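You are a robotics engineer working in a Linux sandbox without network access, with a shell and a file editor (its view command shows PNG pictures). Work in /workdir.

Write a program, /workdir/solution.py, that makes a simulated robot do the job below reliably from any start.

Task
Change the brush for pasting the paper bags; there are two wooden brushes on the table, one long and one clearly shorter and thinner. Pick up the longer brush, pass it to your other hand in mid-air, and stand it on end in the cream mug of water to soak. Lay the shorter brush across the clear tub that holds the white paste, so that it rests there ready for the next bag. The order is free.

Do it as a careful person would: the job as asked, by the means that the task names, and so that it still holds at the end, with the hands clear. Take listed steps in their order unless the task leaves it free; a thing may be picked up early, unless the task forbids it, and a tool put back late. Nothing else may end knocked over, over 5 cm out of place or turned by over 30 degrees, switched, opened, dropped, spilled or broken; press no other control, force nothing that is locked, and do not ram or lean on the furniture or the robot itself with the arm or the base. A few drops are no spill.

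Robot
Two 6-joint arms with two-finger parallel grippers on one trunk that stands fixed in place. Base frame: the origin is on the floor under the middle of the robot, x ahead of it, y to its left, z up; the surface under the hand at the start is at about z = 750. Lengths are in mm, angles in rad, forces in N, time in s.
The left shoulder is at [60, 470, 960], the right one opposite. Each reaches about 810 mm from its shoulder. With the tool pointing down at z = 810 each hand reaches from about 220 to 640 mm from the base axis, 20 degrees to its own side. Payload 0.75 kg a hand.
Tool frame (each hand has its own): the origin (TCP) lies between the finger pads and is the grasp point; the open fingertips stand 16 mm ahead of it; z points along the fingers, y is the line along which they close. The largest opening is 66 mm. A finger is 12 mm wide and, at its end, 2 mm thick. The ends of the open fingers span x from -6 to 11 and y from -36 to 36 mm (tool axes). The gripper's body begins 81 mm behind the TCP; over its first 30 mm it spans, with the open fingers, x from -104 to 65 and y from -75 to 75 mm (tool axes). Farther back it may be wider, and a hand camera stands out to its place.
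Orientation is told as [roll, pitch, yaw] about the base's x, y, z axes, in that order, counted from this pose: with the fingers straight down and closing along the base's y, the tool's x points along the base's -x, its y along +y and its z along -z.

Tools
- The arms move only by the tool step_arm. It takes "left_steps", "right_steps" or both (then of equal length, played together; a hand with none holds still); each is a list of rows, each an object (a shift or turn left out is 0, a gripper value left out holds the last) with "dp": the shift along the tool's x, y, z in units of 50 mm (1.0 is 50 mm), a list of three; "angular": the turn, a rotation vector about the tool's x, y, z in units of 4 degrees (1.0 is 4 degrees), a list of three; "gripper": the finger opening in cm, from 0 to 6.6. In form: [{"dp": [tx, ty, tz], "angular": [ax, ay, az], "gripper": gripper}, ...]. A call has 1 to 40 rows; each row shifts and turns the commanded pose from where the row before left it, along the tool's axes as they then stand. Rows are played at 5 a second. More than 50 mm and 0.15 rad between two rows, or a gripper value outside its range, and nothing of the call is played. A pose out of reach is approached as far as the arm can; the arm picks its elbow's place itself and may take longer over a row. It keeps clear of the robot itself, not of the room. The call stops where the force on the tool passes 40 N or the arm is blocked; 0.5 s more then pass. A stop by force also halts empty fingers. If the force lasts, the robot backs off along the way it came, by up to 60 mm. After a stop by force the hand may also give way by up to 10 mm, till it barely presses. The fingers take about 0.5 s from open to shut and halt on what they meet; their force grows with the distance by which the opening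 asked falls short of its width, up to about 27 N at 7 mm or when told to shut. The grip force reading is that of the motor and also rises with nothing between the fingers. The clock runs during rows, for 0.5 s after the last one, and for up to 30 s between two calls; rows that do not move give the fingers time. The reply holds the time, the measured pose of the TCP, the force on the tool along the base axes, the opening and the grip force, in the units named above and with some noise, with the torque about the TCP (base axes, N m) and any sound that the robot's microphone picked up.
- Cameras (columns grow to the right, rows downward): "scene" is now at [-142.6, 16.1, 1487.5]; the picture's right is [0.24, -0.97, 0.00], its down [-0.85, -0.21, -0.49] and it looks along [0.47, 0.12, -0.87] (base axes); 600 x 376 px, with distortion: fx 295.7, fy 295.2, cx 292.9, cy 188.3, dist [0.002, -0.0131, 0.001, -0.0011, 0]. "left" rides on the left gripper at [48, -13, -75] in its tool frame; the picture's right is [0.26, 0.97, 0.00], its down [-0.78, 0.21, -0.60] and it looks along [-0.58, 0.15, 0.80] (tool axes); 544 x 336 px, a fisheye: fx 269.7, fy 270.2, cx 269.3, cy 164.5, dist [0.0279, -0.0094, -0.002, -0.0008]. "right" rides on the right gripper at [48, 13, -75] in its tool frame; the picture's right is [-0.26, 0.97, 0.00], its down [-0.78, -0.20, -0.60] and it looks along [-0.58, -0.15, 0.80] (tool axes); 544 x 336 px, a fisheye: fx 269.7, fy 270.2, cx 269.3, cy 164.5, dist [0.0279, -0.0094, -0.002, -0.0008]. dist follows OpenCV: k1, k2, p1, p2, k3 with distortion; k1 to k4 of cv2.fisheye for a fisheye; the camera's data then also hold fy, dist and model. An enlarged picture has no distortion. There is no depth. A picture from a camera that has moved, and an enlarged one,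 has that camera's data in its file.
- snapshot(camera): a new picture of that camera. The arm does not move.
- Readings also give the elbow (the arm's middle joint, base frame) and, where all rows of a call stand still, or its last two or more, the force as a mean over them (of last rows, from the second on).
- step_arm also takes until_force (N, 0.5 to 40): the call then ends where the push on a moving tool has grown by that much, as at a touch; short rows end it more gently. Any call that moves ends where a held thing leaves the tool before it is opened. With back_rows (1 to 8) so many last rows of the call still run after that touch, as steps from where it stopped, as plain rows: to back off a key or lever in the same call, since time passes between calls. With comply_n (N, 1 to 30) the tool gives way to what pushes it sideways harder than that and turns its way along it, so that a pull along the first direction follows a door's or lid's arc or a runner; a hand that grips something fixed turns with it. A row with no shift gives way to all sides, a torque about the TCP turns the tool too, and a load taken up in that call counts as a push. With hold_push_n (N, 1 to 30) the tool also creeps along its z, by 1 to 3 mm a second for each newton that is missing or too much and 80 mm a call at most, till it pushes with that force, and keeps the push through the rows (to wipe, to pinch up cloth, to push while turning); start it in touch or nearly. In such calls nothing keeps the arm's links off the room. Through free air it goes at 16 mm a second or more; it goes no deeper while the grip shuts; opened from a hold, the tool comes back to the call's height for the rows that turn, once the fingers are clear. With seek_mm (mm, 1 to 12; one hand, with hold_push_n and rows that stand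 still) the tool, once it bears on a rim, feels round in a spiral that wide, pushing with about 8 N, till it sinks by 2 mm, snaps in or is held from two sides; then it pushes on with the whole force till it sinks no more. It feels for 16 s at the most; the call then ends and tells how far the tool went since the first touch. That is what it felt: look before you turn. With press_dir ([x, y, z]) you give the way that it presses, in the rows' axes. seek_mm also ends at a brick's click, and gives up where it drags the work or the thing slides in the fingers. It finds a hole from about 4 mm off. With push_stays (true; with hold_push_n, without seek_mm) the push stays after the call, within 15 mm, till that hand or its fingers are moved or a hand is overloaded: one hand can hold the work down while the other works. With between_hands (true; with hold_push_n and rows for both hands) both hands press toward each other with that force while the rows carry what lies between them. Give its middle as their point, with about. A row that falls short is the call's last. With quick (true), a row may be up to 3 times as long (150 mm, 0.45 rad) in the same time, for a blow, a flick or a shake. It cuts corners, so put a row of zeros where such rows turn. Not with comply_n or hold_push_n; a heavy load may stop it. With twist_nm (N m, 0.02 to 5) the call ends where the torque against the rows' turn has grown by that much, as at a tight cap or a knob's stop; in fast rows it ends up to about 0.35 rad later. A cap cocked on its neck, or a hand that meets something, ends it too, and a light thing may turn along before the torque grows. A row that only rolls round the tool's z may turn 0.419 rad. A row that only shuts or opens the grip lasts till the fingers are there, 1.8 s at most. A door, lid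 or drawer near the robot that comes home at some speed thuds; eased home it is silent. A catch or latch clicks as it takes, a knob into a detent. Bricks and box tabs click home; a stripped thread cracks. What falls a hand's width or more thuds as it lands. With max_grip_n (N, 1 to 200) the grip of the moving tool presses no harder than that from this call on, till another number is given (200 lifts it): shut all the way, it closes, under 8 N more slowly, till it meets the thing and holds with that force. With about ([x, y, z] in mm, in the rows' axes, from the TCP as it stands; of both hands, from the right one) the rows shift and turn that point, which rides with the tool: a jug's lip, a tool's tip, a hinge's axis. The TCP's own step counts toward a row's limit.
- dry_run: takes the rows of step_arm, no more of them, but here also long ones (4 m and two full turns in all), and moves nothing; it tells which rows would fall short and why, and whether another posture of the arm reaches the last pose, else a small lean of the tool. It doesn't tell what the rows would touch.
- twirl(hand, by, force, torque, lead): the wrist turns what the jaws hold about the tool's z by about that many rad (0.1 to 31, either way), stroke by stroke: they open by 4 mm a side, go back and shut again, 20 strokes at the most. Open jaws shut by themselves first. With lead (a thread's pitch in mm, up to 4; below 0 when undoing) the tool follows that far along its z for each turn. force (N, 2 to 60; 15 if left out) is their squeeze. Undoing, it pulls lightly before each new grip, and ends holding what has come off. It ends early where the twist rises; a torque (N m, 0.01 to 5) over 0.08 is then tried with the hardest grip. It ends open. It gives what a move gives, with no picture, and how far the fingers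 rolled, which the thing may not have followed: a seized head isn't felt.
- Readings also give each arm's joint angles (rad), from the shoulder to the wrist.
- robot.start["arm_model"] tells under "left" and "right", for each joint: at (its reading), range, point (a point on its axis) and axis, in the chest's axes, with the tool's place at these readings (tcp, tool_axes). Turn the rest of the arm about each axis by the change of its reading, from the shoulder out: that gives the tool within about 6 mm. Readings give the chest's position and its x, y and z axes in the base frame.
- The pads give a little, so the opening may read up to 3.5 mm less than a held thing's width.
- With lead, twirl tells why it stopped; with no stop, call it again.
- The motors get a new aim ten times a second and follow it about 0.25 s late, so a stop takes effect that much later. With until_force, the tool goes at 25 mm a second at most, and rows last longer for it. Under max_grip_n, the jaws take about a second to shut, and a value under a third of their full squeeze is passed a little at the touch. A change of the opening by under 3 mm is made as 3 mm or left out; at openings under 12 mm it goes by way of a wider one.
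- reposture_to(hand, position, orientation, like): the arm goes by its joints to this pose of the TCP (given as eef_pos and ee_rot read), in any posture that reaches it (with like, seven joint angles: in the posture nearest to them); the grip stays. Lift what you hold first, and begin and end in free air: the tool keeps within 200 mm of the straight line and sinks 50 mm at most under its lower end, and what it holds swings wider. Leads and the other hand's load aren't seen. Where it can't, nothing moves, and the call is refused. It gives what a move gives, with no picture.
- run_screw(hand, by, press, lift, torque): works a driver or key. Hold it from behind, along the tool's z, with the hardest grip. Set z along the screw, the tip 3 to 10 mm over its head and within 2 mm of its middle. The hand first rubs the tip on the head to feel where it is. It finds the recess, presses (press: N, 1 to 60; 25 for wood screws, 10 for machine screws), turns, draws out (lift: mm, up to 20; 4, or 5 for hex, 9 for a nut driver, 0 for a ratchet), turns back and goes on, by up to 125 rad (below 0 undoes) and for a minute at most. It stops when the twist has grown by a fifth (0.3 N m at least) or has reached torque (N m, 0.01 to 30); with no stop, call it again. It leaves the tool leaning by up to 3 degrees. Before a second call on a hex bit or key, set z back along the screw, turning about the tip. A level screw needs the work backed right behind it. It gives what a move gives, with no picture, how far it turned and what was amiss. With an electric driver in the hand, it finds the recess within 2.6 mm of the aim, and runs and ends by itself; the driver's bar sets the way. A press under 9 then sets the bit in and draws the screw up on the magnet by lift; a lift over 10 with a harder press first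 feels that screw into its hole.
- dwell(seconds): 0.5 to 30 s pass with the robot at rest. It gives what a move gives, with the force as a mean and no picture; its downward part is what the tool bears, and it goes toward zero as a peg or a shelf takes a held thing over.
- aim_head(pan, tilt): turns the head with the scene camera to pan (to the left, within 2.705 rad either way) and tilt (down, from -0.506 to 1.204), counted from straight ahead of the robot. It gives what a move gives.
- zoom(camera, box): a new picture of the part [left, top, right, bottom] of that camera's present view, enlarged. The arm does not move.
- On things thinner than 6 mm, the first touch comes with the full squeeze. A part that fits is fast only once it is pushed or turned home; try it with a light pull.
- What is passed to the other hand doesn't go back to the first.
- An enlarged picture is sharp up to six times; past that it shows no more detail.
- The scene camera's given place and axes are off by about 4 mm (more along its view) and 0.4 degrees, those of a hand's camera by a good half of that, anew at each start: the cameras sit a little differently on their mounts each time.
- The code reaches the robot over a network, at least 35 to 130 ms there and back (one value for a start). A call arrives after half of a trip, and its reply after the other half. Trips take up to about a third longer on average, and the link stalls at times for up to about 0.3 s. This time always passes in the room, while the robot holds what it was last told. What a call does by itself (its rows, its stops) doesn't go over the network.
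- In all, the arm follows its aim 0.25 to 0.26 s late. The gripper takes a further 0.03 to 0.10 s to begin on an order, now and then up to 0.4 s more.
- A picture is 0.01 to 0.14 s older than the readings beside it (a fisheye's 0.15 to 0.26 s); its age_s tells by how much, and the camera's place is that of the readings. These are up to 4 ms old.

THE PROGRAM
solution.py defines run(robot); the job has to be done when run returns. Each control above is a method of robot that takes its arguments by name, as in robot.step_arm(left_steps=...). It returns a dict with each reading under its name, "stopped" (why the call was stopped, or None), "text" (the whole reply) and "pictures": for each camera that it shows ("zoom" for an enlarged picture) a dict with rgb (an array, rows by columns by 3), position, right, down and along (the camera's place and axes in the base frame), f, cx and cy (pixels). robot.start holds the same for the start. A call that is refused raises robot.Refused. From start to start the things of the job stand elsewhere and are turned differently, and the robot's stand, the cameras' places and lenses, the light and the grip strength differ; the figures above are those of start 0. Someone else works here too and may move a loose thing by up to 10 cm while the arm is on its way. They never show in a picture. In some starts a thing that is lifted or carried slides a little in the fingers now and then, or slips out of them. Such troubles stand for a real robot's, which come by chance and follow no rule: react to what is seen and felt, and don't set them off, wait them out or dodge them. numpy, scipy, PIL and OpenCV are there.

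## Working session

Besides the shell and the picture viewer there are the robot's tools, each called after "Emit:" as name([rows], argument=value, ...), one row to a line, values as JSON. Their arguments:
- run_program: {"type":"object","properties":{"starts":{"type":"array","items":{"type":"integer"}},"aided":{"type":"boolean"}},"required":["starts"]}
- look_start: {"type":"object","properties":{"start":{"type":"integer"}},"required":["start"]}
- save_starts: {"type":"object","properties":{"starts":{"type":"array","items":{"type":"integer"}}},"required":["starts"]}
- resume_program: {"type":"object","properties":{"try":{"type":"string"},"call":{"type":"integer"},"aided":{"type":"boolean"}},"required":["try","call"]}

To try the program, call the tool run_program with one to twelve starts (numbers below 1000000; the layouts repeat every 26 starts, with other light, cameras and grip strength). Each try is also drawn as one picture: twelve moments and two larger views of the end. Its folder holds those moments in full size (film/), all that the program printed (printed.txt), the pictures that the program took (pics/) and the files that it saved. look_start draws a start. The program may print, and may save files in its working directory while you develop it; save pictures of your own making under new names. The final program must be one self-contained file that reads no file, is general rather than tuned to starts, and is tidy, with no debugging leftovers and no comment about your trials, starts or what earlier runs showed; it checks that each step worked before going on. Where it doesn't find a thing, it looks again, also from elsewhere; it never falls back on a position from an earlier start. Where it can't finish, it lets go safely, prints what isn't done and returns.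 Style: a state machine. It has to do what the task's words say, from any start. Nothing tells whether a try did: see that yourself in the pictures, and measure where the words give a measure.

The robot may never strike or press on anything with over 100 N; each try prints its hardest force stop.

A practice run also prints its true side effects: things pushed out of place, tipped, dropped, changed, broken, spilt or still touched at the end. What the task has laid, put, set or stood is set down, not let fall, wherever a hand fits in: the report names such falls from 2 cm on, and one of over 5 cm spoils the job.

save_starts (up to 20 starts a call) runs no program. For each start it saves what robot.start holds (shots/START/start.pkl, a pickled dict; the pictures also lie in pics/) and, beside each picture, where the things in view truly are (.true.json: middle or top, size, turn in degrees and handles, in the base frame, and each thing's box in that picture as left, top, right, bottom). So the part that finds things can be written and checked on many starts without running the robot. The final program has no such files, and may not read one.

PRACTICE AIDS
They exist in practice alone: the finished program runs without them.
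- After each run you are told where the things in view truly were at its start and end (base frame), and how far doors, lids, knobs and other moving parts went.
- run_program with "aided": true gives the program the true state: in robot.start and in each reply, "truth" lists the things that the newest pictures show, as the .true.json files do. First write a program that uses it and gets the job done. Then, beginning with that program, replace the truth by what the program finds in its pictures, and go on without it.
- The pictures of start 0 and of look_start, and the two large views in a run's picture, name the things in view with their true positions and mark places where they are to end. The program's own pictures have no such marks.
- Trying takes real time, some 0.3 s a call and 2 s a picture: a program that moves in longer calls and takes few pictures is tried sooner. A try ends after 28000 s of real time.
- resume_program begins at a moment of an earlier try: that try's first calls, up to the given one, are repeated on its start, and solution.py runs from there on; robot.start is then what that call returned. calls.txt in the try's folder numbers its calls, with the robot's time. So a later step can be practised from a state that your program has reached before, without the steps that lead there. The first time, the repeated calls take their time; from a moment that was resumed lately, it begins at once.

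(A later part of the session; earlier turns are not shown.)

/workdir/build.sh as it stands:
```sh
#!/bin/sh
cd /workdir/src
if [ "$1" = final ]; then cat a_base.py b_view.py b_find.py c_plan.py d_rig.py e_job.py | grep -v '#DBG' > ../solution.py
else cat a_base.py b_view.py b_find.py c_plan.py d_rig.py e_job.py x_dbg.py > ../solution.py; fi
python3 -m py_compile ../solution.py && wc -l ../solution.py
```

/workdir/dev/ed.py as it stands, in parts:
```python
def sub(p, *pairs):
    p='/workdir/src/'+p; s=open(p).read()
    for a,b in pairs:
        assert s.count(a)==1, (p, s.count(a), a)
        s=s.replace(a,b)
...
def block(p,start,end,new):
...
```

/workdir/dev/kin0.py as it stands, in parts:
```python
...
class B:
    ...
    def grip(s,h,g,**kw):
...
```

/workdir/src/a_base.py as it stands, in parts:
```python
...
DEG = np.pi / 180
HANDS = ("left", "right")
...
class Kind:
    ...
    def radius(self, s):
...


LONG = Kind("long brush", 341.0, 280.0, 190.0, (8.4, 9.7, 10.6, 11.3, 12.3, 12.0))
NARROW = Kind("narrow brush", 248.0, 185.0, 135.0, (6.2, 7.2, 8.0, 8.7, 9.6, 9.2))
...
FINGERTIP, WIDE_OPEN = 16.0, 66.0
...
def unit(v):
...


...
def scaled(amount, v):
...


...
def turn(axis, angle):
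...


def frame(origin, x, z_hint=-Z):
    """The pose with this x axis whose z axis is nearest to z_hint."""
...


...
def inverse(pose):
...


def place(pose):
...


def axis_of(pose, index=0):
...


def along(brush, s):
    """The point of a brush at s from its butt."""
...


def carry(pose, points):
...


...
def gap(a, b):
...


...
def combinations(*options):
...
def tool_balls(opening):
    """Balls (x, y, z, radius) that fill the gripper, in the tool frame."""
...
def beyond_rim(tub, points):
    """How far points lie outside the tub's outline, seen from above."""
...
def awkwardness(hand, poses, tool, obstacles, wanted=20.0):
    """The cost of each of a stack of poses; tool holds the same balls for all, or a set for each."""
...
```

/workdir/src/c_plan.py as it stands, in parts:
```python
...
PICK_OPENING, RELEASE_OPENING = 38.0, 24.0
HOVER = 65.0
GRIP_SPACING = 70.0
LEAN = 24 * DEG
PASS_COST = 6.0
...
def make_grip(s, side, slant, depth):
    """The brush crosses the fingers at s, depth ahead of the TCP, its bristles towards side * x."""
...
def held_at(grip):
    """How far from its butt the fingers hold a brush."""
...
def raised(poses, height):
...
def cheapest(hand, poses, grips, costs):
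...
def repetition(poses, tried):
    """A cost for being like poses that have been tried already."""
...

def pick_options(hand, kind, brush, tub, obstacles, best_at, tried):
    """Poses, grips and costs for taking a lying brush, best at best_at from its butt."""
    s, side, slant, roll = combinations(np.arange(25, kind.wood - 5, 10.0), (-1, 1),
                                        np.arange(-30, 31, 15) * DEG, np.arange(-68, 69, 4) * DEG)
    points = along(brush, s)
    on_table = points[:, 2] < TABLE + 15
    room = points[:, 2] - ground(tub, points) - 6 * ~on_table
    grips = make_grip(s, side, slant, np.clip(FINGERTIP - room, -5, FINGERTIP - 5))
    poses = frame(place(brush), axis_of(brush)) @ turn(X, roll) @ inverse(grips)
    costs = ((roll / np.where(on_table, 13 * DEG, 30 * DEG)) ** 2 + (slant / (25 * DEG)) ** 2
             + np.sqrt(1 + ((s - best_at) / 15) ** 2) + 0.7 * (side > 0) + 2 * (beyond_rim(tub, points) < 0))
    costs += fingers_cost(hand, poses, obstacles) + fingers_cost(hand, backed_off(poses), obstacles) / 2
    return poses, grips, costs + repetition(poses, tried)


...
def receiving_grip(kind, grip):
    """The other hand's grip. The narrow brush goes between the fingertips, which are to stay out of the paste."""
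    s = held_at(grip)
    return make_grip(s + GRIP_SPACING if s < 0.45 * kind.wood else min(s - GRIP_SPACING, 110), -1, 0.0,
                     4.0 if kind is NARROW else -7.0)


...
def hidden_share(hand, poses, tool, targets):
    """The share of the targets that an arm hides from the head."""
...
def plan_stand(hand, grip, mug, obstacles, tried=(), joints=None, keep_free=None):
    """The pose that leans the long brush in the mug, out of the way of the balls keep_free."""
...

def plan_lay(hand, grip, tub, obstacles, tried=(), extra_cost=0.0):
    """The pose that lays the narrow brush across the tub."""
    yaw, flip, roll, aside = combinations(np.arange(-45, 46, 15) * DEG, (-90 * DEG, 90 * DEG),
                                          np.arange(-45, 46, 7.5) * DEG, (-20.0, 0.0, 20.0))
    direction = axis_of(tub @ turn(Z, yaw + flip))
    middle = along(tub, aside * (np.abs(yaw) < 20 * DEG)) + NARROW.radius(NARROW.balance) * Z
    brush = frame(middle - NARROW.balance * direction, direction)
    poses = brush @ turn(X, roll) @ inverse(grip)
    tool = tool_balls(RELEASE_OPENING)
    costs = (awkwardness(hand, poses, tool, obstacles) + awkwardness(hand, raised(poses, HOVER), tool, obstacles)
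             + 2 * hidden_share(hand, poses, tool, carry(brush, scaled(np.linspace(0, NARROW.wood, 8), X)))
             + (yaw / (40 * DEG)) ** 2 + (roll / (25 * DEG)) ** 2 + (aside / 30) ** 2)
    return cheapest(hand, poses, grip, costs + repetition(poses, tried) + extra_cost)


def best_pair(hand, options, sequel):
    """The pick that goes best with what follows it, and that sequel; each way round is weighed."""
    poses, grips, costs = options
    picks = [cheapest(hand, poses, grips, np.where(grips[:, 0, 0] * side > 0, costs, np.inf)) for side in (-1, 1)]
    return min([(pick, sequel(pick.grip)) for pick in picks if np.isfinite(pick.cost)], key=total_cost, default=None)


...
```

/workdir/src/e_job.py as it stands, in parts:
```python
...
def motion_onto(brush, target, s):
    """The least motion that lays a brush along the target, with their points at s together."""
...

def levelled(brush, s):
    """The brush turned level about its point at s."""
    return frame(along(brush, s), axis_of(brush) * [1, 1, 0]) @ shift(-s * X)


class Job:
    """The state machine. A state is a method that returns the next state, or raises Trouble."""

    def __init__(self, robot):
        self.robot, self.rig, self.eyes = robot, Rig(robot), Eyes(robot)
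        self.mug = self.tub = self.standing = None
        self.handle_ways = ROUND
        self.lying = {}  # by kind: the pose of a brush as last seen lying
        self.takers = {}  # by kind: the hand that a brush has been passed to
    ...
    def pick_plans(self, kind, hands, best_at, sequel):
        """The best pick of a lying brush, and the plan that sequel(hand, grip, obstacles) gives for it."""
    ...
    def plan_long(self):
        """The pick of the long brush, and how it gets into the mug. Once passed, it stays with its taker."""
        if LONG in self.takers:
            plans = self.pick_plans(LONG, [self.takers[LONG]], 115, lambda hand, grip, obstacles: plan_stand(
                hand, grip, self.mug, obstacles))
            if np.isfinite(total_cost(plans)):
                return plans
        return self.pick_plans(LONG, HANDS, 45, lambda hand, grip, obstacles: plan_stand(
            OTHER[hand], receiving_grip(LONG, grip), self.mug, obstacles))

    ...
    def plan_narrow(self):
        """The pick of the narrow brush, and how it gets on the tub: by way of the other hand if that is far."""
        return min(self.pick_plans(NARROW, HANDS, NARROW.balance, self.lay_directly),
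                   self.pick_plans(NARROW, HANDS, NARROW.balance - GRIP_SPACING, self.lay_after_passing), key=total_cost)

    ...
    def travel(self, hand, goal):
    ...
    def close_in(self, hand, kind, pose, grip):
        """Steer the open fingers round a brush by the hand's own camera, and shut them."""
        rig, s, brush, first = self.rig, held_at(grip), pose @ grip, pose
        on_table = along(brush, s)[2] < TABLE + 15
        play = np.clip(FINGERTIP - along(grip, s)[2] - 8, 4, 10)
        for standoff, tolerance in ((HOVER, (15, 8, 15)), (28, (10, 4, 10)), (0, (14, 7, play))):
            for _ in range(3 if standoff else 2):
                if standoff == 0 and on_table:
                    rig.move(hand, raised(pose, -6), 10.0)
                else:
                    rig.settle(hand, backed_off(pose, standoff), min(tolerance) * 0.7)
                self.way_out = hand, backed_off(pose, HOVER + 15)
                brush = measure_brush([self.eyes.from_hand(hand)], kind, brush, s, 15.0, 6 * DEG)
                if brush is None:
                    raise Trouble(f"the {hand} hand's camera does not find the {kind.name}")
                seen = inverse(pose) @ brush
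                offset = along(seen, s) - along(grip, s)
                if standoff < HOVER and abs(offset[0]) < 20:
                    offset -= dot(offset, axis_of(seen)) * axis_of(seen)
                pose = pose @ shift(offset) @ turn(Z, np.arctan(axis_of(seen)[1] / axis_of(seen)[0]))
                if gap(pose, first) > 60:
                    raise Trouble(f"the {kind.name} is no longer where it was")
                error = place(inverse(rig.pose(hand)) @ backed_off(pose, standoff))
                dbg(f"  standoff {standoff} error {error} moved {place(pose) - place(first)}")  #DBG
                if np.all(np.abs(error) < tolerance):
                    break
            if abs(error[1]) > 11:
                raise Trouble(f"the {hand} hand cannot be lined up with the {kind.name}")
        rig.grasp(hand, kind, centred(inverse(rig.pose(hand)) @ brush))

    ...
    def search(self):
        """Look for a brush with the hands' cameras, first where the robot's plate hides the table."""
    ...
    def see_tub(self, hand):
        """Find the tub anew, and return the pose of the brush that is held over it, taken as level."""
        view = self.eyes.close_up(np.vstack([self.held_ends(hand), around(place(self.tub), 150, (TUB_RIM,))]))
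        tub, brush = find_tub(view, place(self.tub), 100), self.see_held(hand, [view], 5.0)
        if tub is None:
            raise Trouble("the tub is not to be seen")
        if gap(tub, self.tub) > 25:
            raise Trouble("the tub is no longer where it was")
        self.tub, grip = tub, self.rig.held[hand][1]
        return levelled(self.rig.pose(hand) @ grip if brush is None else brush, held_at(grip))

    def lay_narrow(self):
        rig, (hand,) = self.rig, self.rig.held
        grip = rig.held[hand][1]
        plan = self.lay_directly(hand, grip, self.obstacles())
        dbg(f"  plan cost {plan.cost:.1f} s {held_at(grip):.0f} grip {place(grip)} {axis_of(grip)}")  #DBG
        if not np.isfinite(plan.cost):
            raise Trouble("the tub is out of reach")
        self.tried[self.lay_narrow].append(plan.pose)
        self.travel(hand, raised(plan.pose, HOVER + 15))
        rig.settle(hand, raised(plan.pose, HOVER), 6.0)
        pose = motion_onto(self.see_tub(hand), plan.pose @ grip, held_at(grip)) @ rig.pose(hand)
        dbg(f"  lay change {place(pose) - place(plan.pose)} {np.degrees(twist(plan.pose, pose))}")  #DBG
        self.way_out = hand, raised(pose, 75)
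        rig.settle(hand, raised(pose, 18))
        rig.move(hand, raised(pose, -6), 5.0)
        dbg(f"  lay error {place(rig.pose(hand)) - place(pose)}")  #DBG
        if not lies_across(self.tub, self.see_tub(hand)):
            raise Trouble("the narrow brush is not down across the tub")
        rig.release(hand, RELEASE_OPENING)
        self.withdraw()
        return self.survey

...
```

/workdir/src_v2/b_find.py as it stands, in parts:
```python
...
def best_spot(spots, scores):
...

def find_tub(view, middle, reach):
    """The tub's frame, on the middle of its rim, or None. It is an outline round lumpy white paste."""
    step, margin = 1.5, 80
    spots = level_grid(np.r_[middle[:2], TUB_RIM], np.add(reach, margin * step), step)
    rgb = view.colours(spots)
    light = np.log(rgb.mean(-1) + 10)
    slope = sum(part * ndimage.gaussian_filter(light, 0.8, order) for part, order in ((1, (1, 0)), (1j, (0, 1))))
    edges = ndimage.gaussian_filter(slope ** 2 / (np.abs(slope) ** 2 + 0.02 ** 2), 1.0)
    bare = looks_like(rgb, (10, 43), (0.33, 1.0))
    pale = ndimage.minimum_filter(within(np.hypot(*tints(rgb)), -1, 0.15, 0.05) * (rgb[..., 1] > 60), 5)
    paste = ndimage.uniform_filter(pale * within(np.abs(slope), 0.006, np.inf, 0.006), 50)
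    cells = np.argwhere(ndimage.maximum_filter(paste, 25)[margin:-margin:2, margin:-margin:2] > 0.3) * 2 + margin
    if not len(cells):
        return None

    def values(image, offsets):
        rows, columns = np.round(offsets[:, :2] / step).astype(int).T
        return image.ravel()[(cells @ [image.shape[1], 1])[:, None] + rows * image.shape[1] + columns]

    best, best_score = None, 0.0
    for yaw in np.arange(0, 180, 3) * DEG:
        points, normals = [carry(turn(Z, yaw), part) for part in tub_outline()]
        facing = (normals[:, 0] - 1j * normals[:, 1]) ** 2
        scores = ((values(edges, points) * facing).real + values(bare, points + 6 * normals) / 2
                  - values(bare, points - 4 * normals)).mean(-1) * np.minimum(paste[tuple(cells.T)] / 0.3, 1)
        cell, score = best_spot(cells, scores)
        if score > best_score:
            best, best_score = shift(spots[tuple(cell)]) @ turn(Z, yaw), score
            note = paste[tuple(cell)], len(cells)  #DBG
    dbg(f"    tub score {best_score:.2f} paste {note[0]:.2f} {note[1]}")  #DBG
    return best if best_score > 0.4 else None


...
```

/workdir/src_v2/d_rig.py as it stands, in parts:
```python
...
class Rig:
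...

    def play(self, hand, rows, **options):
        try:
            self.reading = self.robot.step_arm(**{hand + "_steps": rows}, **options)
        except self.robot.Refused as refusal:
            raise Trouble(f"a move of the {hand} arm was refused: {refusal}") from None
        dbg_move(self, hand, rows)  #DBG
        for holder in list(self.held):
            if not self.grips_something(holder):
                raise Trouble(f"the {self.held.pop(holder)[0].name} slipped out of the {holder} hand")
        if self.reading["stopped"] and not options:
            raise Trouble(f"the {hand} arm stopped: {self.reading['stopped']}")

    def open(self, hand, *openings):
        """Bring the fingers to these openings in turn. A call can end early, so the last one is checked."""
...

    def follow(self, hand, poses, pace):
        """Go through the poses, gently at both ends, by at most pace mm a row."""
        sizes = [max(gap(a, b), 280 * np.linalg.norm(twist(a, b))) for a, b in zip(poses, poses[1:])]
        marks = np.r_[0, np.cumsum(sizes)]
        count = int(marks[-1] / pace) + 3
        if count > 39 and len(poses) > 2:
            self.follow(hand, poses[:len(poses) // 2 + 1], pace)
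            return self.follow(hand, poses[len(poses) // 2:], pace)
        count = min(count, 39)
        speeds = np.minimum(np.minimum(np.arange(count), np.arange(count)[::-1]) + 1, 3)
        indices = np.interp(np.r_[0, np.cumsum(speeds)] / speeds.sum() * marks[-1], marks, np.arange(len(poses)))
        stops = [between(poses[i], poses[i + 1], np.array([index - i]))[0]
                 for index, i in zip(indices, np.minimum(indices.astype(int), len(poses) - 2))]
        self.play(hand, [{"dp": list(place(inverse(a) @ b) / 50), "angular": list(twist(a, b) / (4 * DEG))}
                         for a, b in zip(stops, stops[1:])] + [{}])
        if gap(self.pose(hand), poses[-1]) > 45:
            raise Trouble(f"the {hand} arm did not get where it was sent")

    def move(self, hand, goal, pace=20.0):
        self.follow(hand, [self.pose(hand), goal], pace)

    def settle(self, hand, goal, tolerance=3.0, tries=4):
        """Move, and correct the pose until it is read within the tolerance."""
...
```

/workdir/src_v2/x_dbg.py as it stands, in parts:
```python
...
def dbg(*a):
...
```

View /tmp/m.png

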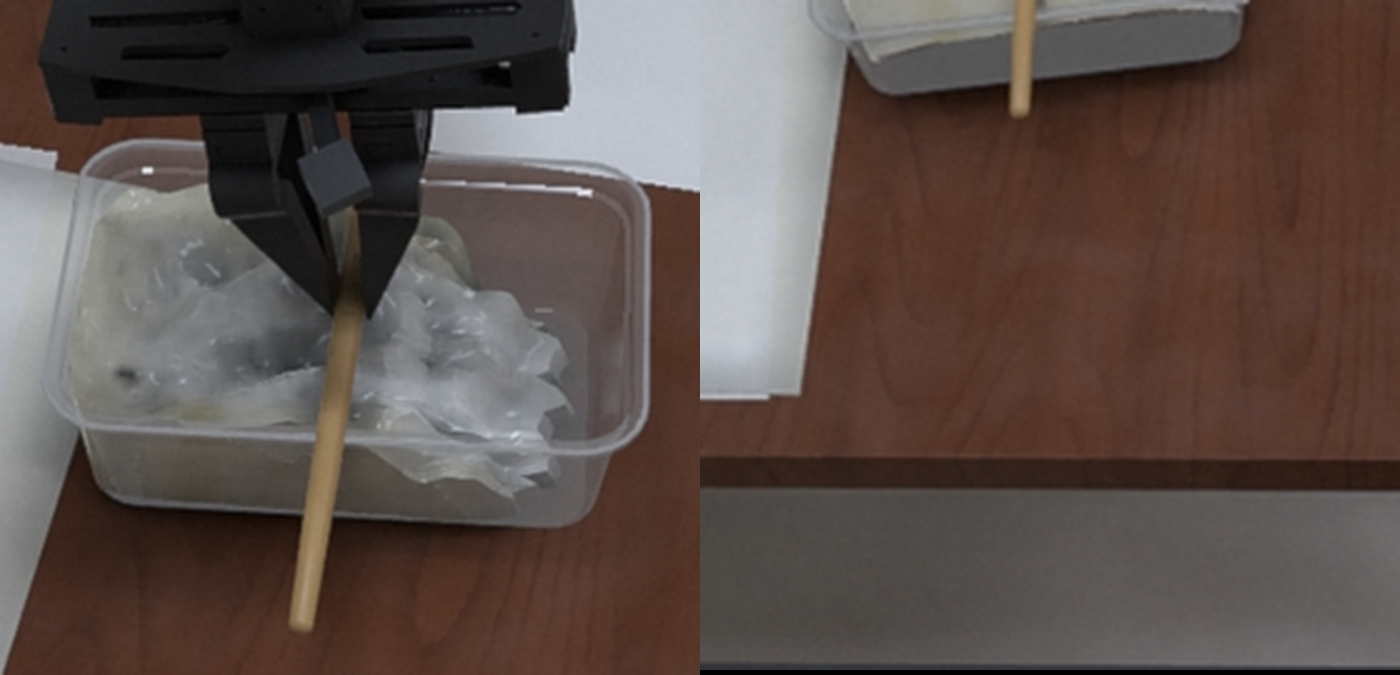

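```bash
cd /workdir/dev && cat > e2.py <<'EOF'
from ed import *
sub('b_find.py',
('''def find_tub(view, middle, reach):
    """The tub's frame, on the middle of its rim, or None. It is an outline round lumpy white paste."""
''','''def find_tub(view, middle, reach, trust=0.0):
    """The tub's frame, on the middle of its rim, or None. It is an outline round lumpy white paste.

    A match close to the middle is favoured by trust, which makes up for what an arm hides.
    """
'''),
('''    cells = np.argwhere(ndimage.maximum_filter(paste, 25)[margin:-margin:2, margin:-margin:2] > 0.3) * 2 + margin
''','''    favour = trust * (np.linalg.norm((spots - middle)[..., :2], axis=-1) < 15)
    paste = np.where(favour > 0, 1.0, paste)
    cells = np.argwhere(ndimage.maximum_filter(paste, 25)[margin:-margin:2, margin:-margin:2] > 0.3) * 2 + margin
'''),
('''        cell, score = best_spot(cells, scores)
''','''        cell, score = best_spot(cells, scores + favour[tuple(cells.T)])
'''))
sub('c_plan.py',
('GRIP_SPACING = 70.0\n','BUTT_GRIP, GRIP_SPACING = 45.0, 70.0\n'),
('''def pick_options(''','''def over_paste(tub, points):
    """The cost of having the fingers at these points: the paste would stick to them."""
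    return 10 * np.clip(1 - beyond_rim(tub, points) / 25, 0, 1) ** 2


def pick_options('''),
('0.7 * (side > 0) + 2 * (beyond_rim(tub, points) < 0))','0.7 * (side > 0) + over_paste(tub, points))'),
('''    """The other hand's grip. The narrow brush goes between the fingertips, which are to stay out of the paste."""
    s = held_at(grip)
    return make_grip(s + GRIP_SPACING if s < 0.45 * kind.wood else min(s - GRIP_SPACING, 110), -1, 0.0,
                     4.0 if kind is NARROW else -7.0)
''','''    s = held_at(grip)
    return make_grip(s + GRIP_SPACING if s < 0.45 * kind.wood else min(s - GRIP_SPACING, 110), -1, 0.0, -7.0)
'''))
block('c_plan.py','def plan_lay(','def best_pair(',
'''def plan_lay(hand, grip, tub, obstacles, tried=(), extra_cost=0.0):
    """The pose that holds the narrow brush level across the tub."""
    yaw, flip, roll, aside, slide = combinations(np.arange(-30, 31, 10) * DEG, (-90 * DEG, 90 * DEG),
                                                 np.arange(-45, 46, 7.5) * DEG, (-20.0, 0.0, 20.0), (0.0, 10.0))
    direction = axis_of(tub @ turn(Z, yaw + flip))
    middle = along(tub, aside) + NARROW.radius(NARROW.balance) * Z
    brush = frame(middle - scaled(NARROW.balance + slide, direction), direction)
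    poses = brush @ turn(X, roll) @ inverse(grip)
    tool = tool_balls(RELEASE_OPENING)
    costs = (awkwardness(hand, poses, tool, obstacles) + awkwardness(hand, raised(poses, LOOK_HEIGHT), tool, obstacles)
             + 2 * hidden_share(hand, poses, tool, carry(brush, scaled(np.linspace(0, NARROW.wood, 8), X)))
             + over_paste(tub, along(brush, held_at(grip))) + repetition(poses, tried)
             + (yaw / (30 * DEG)) ** 2 + (roll / (25 * DEG)) ** 2 + (aside / 25) ** 2 + (slide / 15) ** 2)
    return cheapest(hand, poses, grip, costs + extra_cost)


''')
sub('c_plan.py',('HOVER = 65.0\n','HOVER, LOOK_HEIGHT = 65.0, 95.0\n'))
sub('d_rig.py',
('def play(self, hand, rows, **options):','def play(self, hand, rows, may_touch=False):'),
('rows}, **options)','rows})'),
('and not options:','and not may_touch:'),
('def follow(self, hand, poses, pace):','def follow(self, hand, poses, pace, may_touch=False):'),
('''                         for a, b in zip(stops, stops[1:])] + [{}])
''','''                         for a, b in zip(stops, stops[1:])] + [{}], may_touch)
'''),
('''    def move(self, hand, goal, pace=20.0):
        self.follow(hand, [self.pose(hand), goal], pace)
''','''    def move(self, hand, goal, pace, may_touch=False):
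        self.follow(hand, [self.pose(hand), goal], pace, may_touch)
'''))
sub('e_job.py',
('''        play = np.clip(FINGERTIP - along(grip, s)[2] - 8, 4, 10)
''','''        play = np.clip(FINGERTIP - along(grip, s)[2] - 8, 4, 10)
        if on_table:
            play += PICK_OPENING / 2 * abs(pose[2, 1])  # the lower fingertip meets the table early
'''),
('rig.move(hand, raised(pose, -6), 10.0)','rig.move(hand, raised(pose, -6), 10.0, may_touch=True)'),
('if gap(pose, first) > 60:','if gap(pose, first) > 45:'),
('[self.takers[LONG]], 115, lambda hand, grip, obstacles: plan_stand(\n                hand, grip, self.mug, obstacles))',
 '[self.takers[LONG]], BUTT_GRIP + GRIP_SPACING,\n                                    lambda hand, grip, obstacles: plan_stand(hand, grip, self.mug, obstacles))'),
('self.pick_plans(LONG, HANDS, 45,','self.pick_plans(LONG, HANDS, BUTT_GRIP,'),
('HANDS, NARROW.balance, self.lay_directly','HANDS, BUTT_GRIP, self.lay_directly'),
('HANDS, NARROW.balance - GRIP_SPACING, self.lay_after_passing','HANDS, BUTT_GRIP + GRIP_SPACING, self.lay_after_passing'),
('find_tub(view, place(self.tub), 100),','find_tub(view, place(self.tub), 100, trust=0.18),'),
('''        self.travel(hand, raised(plan.pose, HOVER + 15))
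        rig.settle(hand, raised(plan.pose, HOVER), 6.0)
        pose = motion_onto(self.see_tub(hand), plan.pose @ grip, held_at(grip)) @ rig.pose(hand)
''','''        self.travel(hand, raised(plan.pose, LOOK_HEIGHT))
        rig.settle(hand, raised(plan.pose, LOOK_HEIGHT), 8.0)
        target = raised(dipped(plan.pose @ grip, held_at(grip), 3 * DEG), 3)  # the far side of the rim is met first
        pose = motion_onto(self.see_tub(hand), target, held_at(grip)) @ rig.pose(hand)
'''),
('''        rig.settle(hand, raised(pose, 18))
        rig.move(hand, raised(pose, -6), 5.0)
''','''        rig.settle(hand, raised(pose, 25))
        rig.move(hand, pose, 5.0)
        rig.settle(hand, pose, 5.0, tries=1)
'''),
('''        """Find the tub anew, and return the pose of the brush that is held over it, taken as level."""''',
 '''        """Check the tub's place, and return the pose of the brush that is held over it.

        One picture does not tell how the brush slopes, so that is taken from the readings.
        """'''),
('''        self.tub, grip = tub, self.rig.held[hand][1]
        return levelled(self.rig.pose(hand) @ grip if brush is None else brush, held_at(grip))
''','''        grip = self.rig.held[hand][1]
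        expected = self.rig.pose(hand) @ grip
        return expected if brush is None else dipped(brush, held_at(grip), np.arcsin(-axis_of(expected)[2]))
'''))
block('e_job.py','def levelled(','class Job',
'''def dipped(brush, s, angle):
    """The brush turned about its point at s so that it slopes down to its bristles by this angle."""
    direction = np.cos(angle) * unit(axis_of(brush) * [1, 1, 0]) - np.sin(angle) * Z
    return frame(along(brush, s) - s * direction, direction)


''')
EOF
python3 e2.py && cd .. && ./build.sh && cd dev && OMP_NUM_THREADS=1 python3 plantest.py 0 0 | sed 's/.*narrow/narrow/' ; grep -h "held mid" ../runs/019*/dbg.txt ../runs/020*/dbg.txt | grep -v 'el-[4-7][0-9]' | awk '$0 ~ / 8[67][0-9]\.[0-9]\]/ {print $(NF-8), $(NF-7), $(NF-6), $(NF-1)}' | tr '\n' ';'
```

```text
1552 ../solution.py
narrow l 1.0 s45 e74 lay l 1.8 e77  3.8s
narrow r 1.0 s45 e105 lay r 2.0 e73  4.0s
narrow l 1.0 s45 e106 lay l 1.1 e70  3.8s
narrow l 1.7 s45 e105 lay l 0.8 e135  3.9s
narrow r 1.1 s45 e123 lay r 2.9 e66  4.1s
narrow l 1.0 s45 e66 lay l 1.8 e80  3.5s
narrow l 1.4 s45 e121 lay l 1.1 e70  3.8s
narrow r 1.1 s45 e61 lay r 2.0 e66  3.3s
narrow l 1.1 s45 e64 lay l 1.8 e77  3.8s
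narrow r 2.0 s55 e124 lay r 1.7 e75  3.7s
narrow l 1.0 s45 e81 lay l 1.8 e80  3.2s
narrow l 1.8 s45 e76 lay l 0.8 e70  3.8s
narrow l 1.2 s45 e96 lay l 1.8 e77  3.9s
narrow l 1.8 s45 e81 lay l 1.5 e66  2.9s
narrow l 1.1 s45 e115 lay l 1.1 e70  3.7s
narrow r 1.0 s45 e76 lay r 1.9 e66  3.0s
narrow r 1.2 s45 e118 lay r 2.3 e69  3.8s
narrow l 1.0 s45 e90 lay l 1.7 e88  2.9s
narrow r 1.1 s45 e86 lay r 4.7 e62  3.3s
narrow l 4.5 s65 e74 lay l 2.4 e101  4.3s
narrow l 2.0 s55 e67 lay l 1.3 e70  3.9s
narrow l 1.7 s45 e77 lay l 0.8 e70  3.9s
narrow l 1.0 s45 e86 lay l 1.8 e77  3.9s
narrow l 1.0 s45 e71 lay l 1.8 e77  3.8s
narrow r 1.4 s115 e66 lay l 8.5 e63 meet 2.6 direct inf 2.6s
narrow l 1.1 s45 e108 lay l 1.1 e70  3.9s
26
yaw25.6 el-1.3 TRUE el8;yaw14.7 el0.2 TRUE el3;yaw-4.8 el0.6 TRUE el6;yaw103.6 el-1.5 TRUE el6;yaw37.8 el-1.0 TRUE el6;yaw11.1 el-0.9 TRUE el5;yaw-29.7 el0.5 TRUE el2;yaw-172.2 el-0.6 TRUE el8;yaw11.1 el-0.7 TRUE el0;yaw10.6 el0.1 TRUE el3;yaw-139.1 el1.3 TRUE el4;yaw28.5 el-2.8 TRUE el5;yaw7.7 el-1.6 TRUE el6;yaw9.7 el-0.0 TRUE el4;yaw8.8 el0.1 TRUE el2;yaw-175.0 el-8.0 TRUE el13;yaw43.2 el-3.6 TRUE el6;yaw3.2 el-0.6 TRUE el1;
```

```bash
cd /workdir && sed -i 's/held_at(grip), 3 \* DEG), 3)/held_at(grip), 5 * DEG), 3)/' src/e_job.py && ./build.sh && cat > dev/rep.py <<'EOF'
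import sys,re,glob
for r in sorted(glob.glob(f'/workdir/runs/{sys.argv[1]}_*'),key=lambda p:int(p.split('start')[-1])):
    print('==',r.split('/')[-1]); st=''
    for l in open(r+'/dbg.txt'):
        l=l.rstrip()
        if l.startswith('STATE'): st=l.split()[1]
        if 'TROUBLE' in l or 'NOTE' in l: print(' ',st,l[:150])
        elif len(sys.argv)>2 and re.search(sys.argv[2],st+' '+l): print(l[:170])
EOF
```

```text
1552 ../solution.py
```

Emit:
run_program(starts=[43,34,42,24,19,41], aided=true)

```text
start 43: the program ran to its end; ended at 224 s after 136 calls; force stops 0; side effects: none; picture: runs/021_start43/film.png
truly, at the start (base frame, mm): paste brush middle [514.0, 163.0, 811.0], turned 64.0 degrees; mug middle [538.0, -67.0, 797.0], turned 159.0 degrees; narrow brush middle [377.0, 66.0, 755.0], turned -103.0 degrees; paste tub middle [529.0, 164.0, 778.0], turned -81.0 degrees; starch paste middle [524.0, 177.0, 769.0]; bone folder middle [542.0, -189.0, 753.0], turned -18.0 degrees
truly, at the end (base frame, mm): paste brush middle [603.0, -116.0, 898.0], turned 142.0 degrees; mug middle [538.0, -67.0, 797.0], turned 159.0 degrees; narrow brush middle [531.0, 166.0, 810.0], turned -154.0 degrees; paste tub middle [529.0, 164.0, 778.0], turned -81.0 degrees; half-made paper bag middle [468.0, 458.0, 754.0]; paper sheet under the former middle [466.0, 492.0, 751.0], its own corners [[313.0, 718.0, 750.0], [324.0, 249.0, 751.0], [619.0, 289.0, 751.0], [608.0, 710.0, 750.0]], 100% lying open; card mat middle [475.0, 462.0, 750.0], its own corners [[338.0, 691.0, 750.0], [326.0, 238.0, 750.0], [609.0, 251.0, 750.0], [625.0, 668.0, 750.0]], 100% lying open; cardboard former middle [553.0, 459.0, 753.0], turned -90.0 degrees
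lay_narrow: the narrow brush is not down across the tub
lay_narrow: the narrow brush is not down across the tub
Done.

start 34: the program ran to its end; ended at 151 s after 90 calls; force stops 0; side effects: none; picture: runs/021_start34/film.png
truly, at the start (base frame, mm): paste brush middle [414.0, 63.0, 811.0], turned 64.0 degrees; mug middle [388.0, -186.0, 797.0], turned 2.0 degrees; narrow brush middle [239.0, -112.0, 755.0], turned -95.0 degrees; paste tub middle [429.0, 64.0, 778.0], turned -81.0 degrees; starch paste middle [424.0, 77.0, 769.0]; half-made paper bag middle [368.0, 358.0, 754.0]; card mat middle [375.0, 362.0, 750.0], its own corners [[238.0, 591.0, 750.0], [226.0, 138.0, 750.0], [509.0, 151.0, 750.0], [525.0, 568.0, 750.0]], 100% lying open; bone folder middle [442.0, -289.0, 753.0], turned -18.0 degrees; cardboard former middle [453.0, 359.0, 753.0], turned -90.0 degrees; paper sheet under the former middle [366.0, 392.0, 751.0], its own corners [[213.0, 618.0, 750.0], [224.0, 149.0, 751.0], [519.0, 189.0, 751.0], [508.0, 610.0, 750.0]], 100% lying open
truly, at the end (base frame, mm): paste brush middle [364.0, -251.0, 898.0], turned 90.0 degrees; mug middle [388.0, -186.0, 797.0], turned 2.0 degrees; narrow brush middle [418.0, 61.0, 810.0], turned 9.0 degrees; paste tub middle [429.0, 64.0, 778.0], turned -81.0 degrees; paper sheet under the former middle [366.0, 392.0, 751.0], its own corners [[213.0, 618.0, 750.0], [224.0, 149.0, 751.0], [519.0, 189.0, 751.0], [508.0, 610.0, 750.0]], 100% lying open; half-made paper bag middle [368.0, 358.0, 754.0]; card mat middle [375.0, 362.0, 750.0], its own corners [[238.0, 591.0, 750.0], [226.0, 138.0, 750.0], [509.0, 151.0, 750.0], [525.0, 568.0, 750.0]], 100% lying open; cardboard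 former middle [453.0, 359.0, 753.0], turned -90.0 degrees; bone folder middle [442.0, -289.0, 753.0], turned -18.0 degrees; paper bag middle [475.0, 711.0, 752.0]; paper bag middle [500.0, 750.0, 782.0]; paper bag middle [478.0, 758.0, 775.0]; paper bag middle [479.0, 753.0, 771.0]; paper bag middle [492.0, 755.0, 778.0]; paper bag middle [478.0, 750.0, 768.0]; paper bag middle [473.0, 749.0, 764.0]
Done.

start 42: the program ran to its end; ended at 149 s after 90 calls; force stops 0; side effects: none; picture: runs/021_start42/film.png
truly, at the start (base frame, mm): paste brush middle [414.0, 63.0, 811.0], turned 64.0 degrees; mug middle [463.0, -185.0, 797.0], turned 163.0 degrees; narrow brush middle [260.0, -83.0, 755.0], turned 72.0 degrees; paste tub middle [429.0, 64.0, 778.0], turned -81.0 degrees; starch paste middle [424.0, 77.0, 769.0]; bone folder middle [442.0, -289.0, 753.0], turned -18.0 degrees; half-made paper bag middle [368.0, 358.0, 754.0]; card mat middle [375.0, 362.0, 750.0], its own corners [[238.0, 591.0, 750.0], [226.0, 138.0, 750.0], [509.0, 151.0, 750.0], [525.0, 568.0, 750.0]], 100% lying open; cardboard former middle [453.0, 359.0, 753.0], turned -90.0 degrees; paper sheet under the former middle [366.0, 392.0, 751.0], its own corners [[213.0, 618.0, 750.0], [224.0, 149.0, 751.0], [519.0, 189.0, 751.0], [508.0, 610.0, 750.0]], 100% lying open
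truly, at the end (base frame, mm): paste brush middle [520.0, -239.0, 900.0], turned 135.0 degrees; mug middle [463.0, -185.0, 797.0], turned 163.0 degrees; narrow brush middle [417.0, 61.0, 810.0], turned 8.0 degrees; paste tub middle [429.0, 64.0, 778.0], turned -81.0 degrees; paper sheet under the former middle [366.0, 392.0, 751.0], its own corners [[213.0, 618.0, 750.0], [224.0, 149.0, 751.0], [519.0, 189.0, 751.0], [508.0, 610.0, 750.0]], 100% lying open; half-made paper bag middle [368.0, 358.0, 754.0]; card mat middle [375.0, 362.0, 750.0], its own corners [[238.0, 591.0, 750.0], [226.0, 138.0, 750.0], [509.0, 151.0, 750.0], [525.0, 568.0, 750.0]], 100% lying open; cardboard former middle [453.0, 359.0, 753.0], turned -90.0 degrees; bone folder middle [442.0, -289.0, 753.0], turned -18.0 degrees; paper bag middle [475.0, 711.0, 752.0]; paper bag middle [500.0, 750.0, 782.0]; paper bag middle [478.0, 758.0, 775.0]; paper bag middle [479.0, 753.0, 771.0]; paper bag middle [492.0, 755.0, 778.0]; paper bag middle [478.0, 750.0, 768.0]; paper bag middle [473.0, 749.0, 764.0]
Done.

start 24: the program ran to its end; ended at 142 s after 89 calls; force stops 0; side effects: none; picture: runs/021_start24/film.png
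truly, at the start (base frame, mm): paste brush middle [614.0, 163.0, 811.0], turned 64.0 degrees; mug middle [639.0, -74.0, 797.0], turned 169.0 degrees; narrow brush middle [463.0, -25.0, 755.0], turned 58.0 degrees; paste tub middle [629.0, 163.0, 778.0], turned -81.0 degrees; bone folder middle [642.0, -189.0, 753.0], turned -18.0 degrees
truly, at the end (base frame, mm): paste brush middle [665.0, -143.0, 903.0], turned 102.0 degrees; mug middle [639.0, -74.0, 797.0], turned 169.0 degrees; narrow brush middle [607.0, 158.0, 810.0], turned 19.0 degrees; paste tub middle [629.0, 164.0, 778.0], turned -81.0 degrees; paper sheet under the former middle [566.0, 492.0, 751.0], its own corners [[413.0, 718.0, 750.0], [424.0, 249.0, 751.0], [719.0, 289.0, 751.0], [708.0, 710.0, 750.0]], 100% lying open; half-made paper bag middle [568.0, 458.0, 754.0]; card mat middle [575.0, 462.0, 750.0], its own corners [[438.0, 691.0, 750.0], [426.0, 238.0, 750.0], [709.0, 251.0, 750.0], [725.0, 668.0, 750.0]], 100% lying open
Done.

start 19: the program ran to its end; ended at 306 s after 235 calls; force stops 0; side effects: narrow brush was dragged, not carried; picture: runs/021_start19/film.png
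truly, at the start (base frame, mm): paste brush middle [364.0, 163.0, 811.0], turned 64.0 degrees; mug middle [379.0, -80.0, 797.0], turned -177.0 degrees; narrow brush middle [216.0, -20.0, 755.0], turned -78.0 degrees; paste tub middle [379.0, 164.0, 778.0], turned -81.0 degrees; starch paste middle [374.0, 177.0, 769.0]; bone folder middle [392.0, -189.0, 753.0], turned -18.0 degrees; cardboard former middle [403.0, 459.0, 753.0], turned -90.0 degrees; half-made paper bag middle [318.0, 458.0, 754.0]; card mat middle [325.0, 462.0, 750.0], its own corners [[188.0, 691.0, 750.0], [176.0, 238.0, 750.0], [459.0, 251.0, 750.0], [475.0, 668.0, 750.0]], 100% lying open; paper sheet under the former middle [316.0, 492.0, 751.0], its own corners [[163.0, 718.0, 750.0], [174.0, 249.0, 751.0], [469.0, 289.0, 751.0], [458.0, 710.0, 750.0]], 100% lying open; small paper sheet middle [681.0, 273.0, 751.0], its own corners [[605.0, 342.0, 751.0], [598.0, 212.0, 751.0], [758.0, 203.0, 751.0], [765.0, 333.0, 751.0]], 100% lying open; small paper sheet middle [683.0, 274.0, 751.0], its own corners [[603.0, 339.0, 751.0], [604.0, 209.0, 751.0], [764.0, 210.0, 751.0], [763.0, 340.0, 751.0]], 100% lying open; small paper sheet middle [685.0, 277.0, 751.0], its own corners [[604.0, 340.0, 751.0], [606.0, 210.0, 751.0], [766.0, 213.0, 751.0], [764.0, 343.0, 751.0]], 100% lying open; small paper sheet middle [688.0, 269.0, 750.0], its own corners [[610.0, 337.0, 750.0], [606.0, 207.0, 750.0], [765.0, 202.0, 750.0], [770.0, 332.0, 750.0]], 100% lying open; small paper sheet middle [689.0, 276.0, 750.0], its own corners [[606.0, 337.0, 750.0], [612.0, 207.0, 750.0], [772.0, 215.0, 750.0], [765.0, 345.0, 750.0]], 100% lying open; spare blank middle [631.0, -34.0, 751.0], its own corners [[501.0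, 178.0, 751.0], [496.0, -242.0, 751.0], [761.0, -245.0, 751.0], [766.0, 175.0, 751.0]], 100% lying open
truly, at the end (base frame, mm): paste brush middle [446.0, -123.0, 903.0], turned 141.0 degrees; mug middle [379.0, -80.0, 797.0], turned -177.0 degrees; narrow brush middle [201.0, 43.0, 755.0], turned -78.0 degrees; paste tub middle [379.0, 164.0, 778.0], turned -81.0 degrees; half-made paper bag middle [318.0, 458.0, 754.0]; card mat middle [325.0, 462.0, 750.0], its own corners [[188.0, 691.0, 750.0], [176.0, 238.0, 750.0], [459.0, 251.0, 750.0], [475.0, 668.0, 750.0]], 100% lying open; paper sheet under the former middle [316.0, 492.0, 751.0], its own corners [[163.0, 718.0, 750.0], [174.0, 249.0, 751.0], [469.0, 289.0, 751.0], [458.0, 710.0, 750.0]], 100% lying open; cardboard former middle [403.0, 459.0, 753.0], turned -90.0 degrees; starch paste middle [379.0, 172.0, 770.0]; bone folder middle [392.0, -189.0, 753.0], turned -18.0 degrees
pick_narrow: the narrow brush is no longer where it was
pick_narrow: the left hand missed the narrow brush
pick_narrow: the left hand missed the narrow brush
pick_narrow: the left arm did not get where it was sent
pick_narrow: the right hand missed the narrow brush
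pick_narrow: the left arm did not get where it was sent
Not done: the narrow brush is not seen lying across the tub

start 41: the program ran to its end; ended at 139 s after 84 calls; force stops 0; side effects: none; picture: runs/021_start41/film.png
truly, at the start (base frame, mm): paste brush middle [464.0, 13.0, 811.0], turned 64.0 degrees; mug middle [508.0, -247.0, 797.0], turned 179.0 degrees; narrow brush middle [374.0, -139.0, 755.0], turned -86.0 degrees; paste tub middle [479.0, 13.0, 778.0], turned -81.0 degrees; starch paste middle [474.0, 27.0, 769.0]; half-made paper bag middle [418.0, 308.0, 754.0]; card mat middle [425.0, 312.0, 750.0], its own corners [[288.0, 541.0, 750.0], [276.0, 88.0, 750.0], [559.0, 101.0, 750.0], [575.0, 518.0, 750.0]], 100% lying open; paper sheet under the former middle [416.0, 342.0, 751.0], its own corners [[263.0, 568.0, 750.0], [274.0, 99.0, 751.0], [569.0, 139.0, 751.0], [558.0, 560.0, 750.0]], 100% lying open; cardboard former middle [503.0, 309.0, 753.0], turned -90.0 degrees; bone folder middle [492.0, -339.0, 753.0], turned -18.0 degrees
truly, at the end (base frame, mm): paste brush middle [562.0, -300.0, 898.0], turned 125.0 degrees; mug middle [508.0, -247.0, 797.0], turned 179.0 degrees; narrow brush middle [455.0, 8.0, 810.0], turned 10.0 degrees; paste tub middle [479.0, 14.0, 778.0], turned -81.0 degrees; paper sheet under the former middle [416.0, 342.0, 751.0], its own corners [[263.0, 568.0, 750.0], [274.0, 99.0, 751.0], [569.0, 139.0, 751.0], [558.0, 560.0, 750.0]], 100% lying open; half-made paper bag middle [418.0, 308.0, 754.0]; card mat middle [425.0, 312.0, 750.0], its own corners [[288.0, 541.0, 750.0], [276.0, 88.0, 750.0], [559.0, 101.0, 750.0], [575.0, 518.0, 750.0]], 100% lying open; bone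 folder middle [492.0, -339.0, 753.0], turned -18.0 degrees; cardboard former middle [503.0, 309.0, 753.0], turned -90.0 degrees; paper bag middle [525.0, 661.0, 752.0]; paper bag middle [550.0, 700.0, 782.0]; paper bag middle [528.0, 708.0, 775.0]; paper bag middle [529.0, 703.0, 771.0]; paper bag middle [528.0, 700.0, 768.0]; paper bag middle [542.0, 705.0, 778.0]; paper bag middle [523.0, 699.0, 764.0]
Done.
```

```bash
cd /workdir && awk '/STATE pick_narrow/{f=1} f' runs/021_start19/dbg.txt | grep -v 'pic#\|handle\|share\|score\|  mug\|  tub\|  long\|STATE survey\|STATE recover\|measure\|standoff 65\|standoff 28\|None' | awk '/plan|narrow|TROUBLE|standoff|NOTE/ || / 7[5-9][0-9]\.[0-9]\] q/' | cut -c1-125 | head -64
```

```text
STATE pick_narrow t117 cpu6
  plan left cost 4.2+1.2 s 55 z [-0.3 -0.  -1. ]
  TROUBLE the narrow brush is no longer where it was
  narrow mid[205.2  55.8 755. ] yaw-83.0 el0.0 TRUE [201.0, 43.0, 755.0] yaw-78.0 el1 foot748.0
STATE pick_narrow t139 cpu9
  plan left cost 6.3+2.4 s 65 z [-0.4  0.2 -0.9]
   NOTE left hand out of reach, approached as far as the arm can: row 3 (row 3: the arm would meet the robot's body; short by
   NOTE left hand out of reach, approached as far as the arm can: row 2 (row 2: the arm would meet the robot's body; short by
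   NOTE left hand out of reach, approached as far as the arm can: row 2 (row 2: the arm would meet the robot's body; short by
   NOTE left hand out of reach, approached as far as the arm can: row 2 (row 2: the arm would meet the robot's body; short by
  standoff 0 error [ 2.2  0.5 36.7] moved [-8.6 -5.8  4.5]
   NOTE left hand out of reach, approached as far as the arm can: row 1 (row 1: the arm would meet the robot's body; short by
  standoff 0 error [ 2.2  0.5 36.2] moved [-8.5 -5.8  4.9]
  TROUBLE the left hand missed the narrow brush
  narrow mid[205.  56. 755.] yaw-83.0 el0.0 TRUE [201.0, 43.0, 755.0] yaw-78.0 el1 foot748.0
STATE pick_narrow t177 cpu12
  plan left cost 7.2+1.6 s 55 z [-0.4  0.2 -0.9]
   NOTE left hand out of reach, approached as far as the arm can: row 5 (row 5: the arm would meet the robot's body; short by
   NOTE left hand out of reach, approached as far as the arm can: row 2 (row 2: the arm would meet the robot's body; short by
   NOTE left hand out of reach, approached as far as the arm can: row 2 (row 2: the arm would meet the robot's body; short by
   NOTE left hand out of reach, approached as far as the arm can: row 2 (row 2: the arm would meet the robot's body; short by
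   NOTE left hand out of reach, approached as far as the arm can: row 2 (row 2: the arm would meet the robot's body; short by
  standoff 0 error [-0.4 -1.9 33.3] moved [-5.1 -9.6 10.3]
   NOTE left hand out of reach, approached as far as the arm can: row 1 (row 1: the arm would meet the robot's body; short by
  standoff 0 error [-0.5 -2.  32.5] moved [-4.9 -9.6 10.9]
  TROUBLE the left hand missed the narrow brush
  narrow mid[204.8  54.2 755. ] yaw-83.0 el0.0 TRUE [201.0, 43.0, 755.0] yaw-78.0 el1 foot748.0
STATE pick_narrow t207 cpu16
  plan left cost 9.4+1.3 s 55 z [-0.4 -0.3 -0.9]
   NOTE left hand out of reach, approached as far as the arm can: row 2 (row 2: the arm would meet the robot's body; short by
   NOTE left hand out of reach, approached as far as the arm can: row 1 (row 1: the arm would meet the robot's body; short by
   NOTE left hand out of reach, approached as far as the arm can: row 1 (row 1: the arm would meet the robot's body; short by
   NOTE left hand out of reach, approached as far as the arm can: row 1 (row 1: the arm would meet the robot's body; short by
   NOTE left hand out of reach, approached as far as the arm can: row 1 (row 1: the arm would meet the robot's body; short by
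   NOTE left hand out of reach, approached as far as the arm can: row 1 (row 1: the arm would meet the robot's body; short by
   NOTE left hand out of reach, approached as far as the arm can: row 1 (row 1: the arm would meet the robot's body; short by
   NOTE left hand out of reach, approached as far as the arm can: row 1 (row 1: the arm would meet the robot's body; short by
   NOTE left hand out of reach, approached as far as the arm can: row 1 (row 1: the arm would meet the robot's body; short by
   NOTE left hand out of reach, approached as far as the arm can: row 1 (row 1: the arm would meet the robot's body; short by
   NOTE left hand out of reach, approached as far as the arm can: row 1 (row 1: the arm would meet the robot's body; short by
   NOTE left hand out of reach, approached as far as the arm can: row 1 (row 1: the arm would meet the robot's body; short by
   NOTE left hand out of reach, approached as far as the arm can: row 1 (row 1: the arm would meet the robot's body; short by
  TROUBLE the left arm did not get where it was sent
  narrow mid[204.8  56.6 755. ] yaw-83.4 el0.0 TRUE [201.0, 43.0, 755.0] yaw-78.0 el1 foot748.0
STATE pick_narrow t239 cpu19
  plan right cost 4.2+8.8 s 135 z [-0.3  0.2 -0.9]
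      t254 r n6 p[217.9  30.7 786.4] q[ 64  44  79  27  55 128] F[1 2 5] w37.6 g0.1 
      t255 r n4 p[215.9  28.6 783.6] q[ 65  44  80  26  55 129] F[2 3 3] w37.6 g0.0 
      t256 r n7 p[211.8  28.6 771.3] q[ 65  45  80  27  54 128] F[-1 -3  4] w37.6 g0.0 
   NOTE right hand out of reach, approached as far as the arm can: row 3 (row 3: the arm would meet the robot's body; short b
  standoff 0 error [ 1.5 -3.2 16. ] moved [ -5.6 -10.3  -7.6]
      t257 r n6 p[211.6  28.6 771.1] q[ 65  45  80  27  54 128] F[ 0 -3  6] w37.6 g0.1 
   NOTE right hand out of reach, approached as far as the arm can: row 2 (row 2: the arm would meet the robot's body; short b
  standoff 0 error [ 2.3 -2.8 14.2] moved [-5.  -9.9 -6. ]
      t259 r n2 p[211.1  29.6 770.4] q[ 65  45  80  27  53 128] F[-3 -7  3] w0.0 g25.8 
  TROUBLE the right hand missed the narrow brush
      t260 r n2 p[211.   29.6 770.3] q[ 65  45  80  27  53 128] F[-4 -9  4] w38.0 g0.1 
  narrow mid[204.8  55.5 755. ] yaw-83.0 el0.0 TRUE [201.0, 43.0, 755.0] yaw-78.0 el1 foot748.0
STATE pick_narrow t274 cpu22
  plan left cost 9.0+1.6 s 65 z [-0.4 -0.3 -0.9]
   NOTE left hand out of reach, approached as far as the arm can: row 5 (row 5: the arm would meet the robot's body; short by
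   NOTE left hand out of reach, approached as far as the arm can: row 1 (row 1: the arm would meet the robot's body; short by
   NOTE left hand out of reach, approached as far as the arm can: row 2 (row 2: the arm would meet the robot's body; short by
   NOTE left hand out of reach, approached as far as the arm can: row 2 (row 2: the arm would meet the robot's body; short by
```

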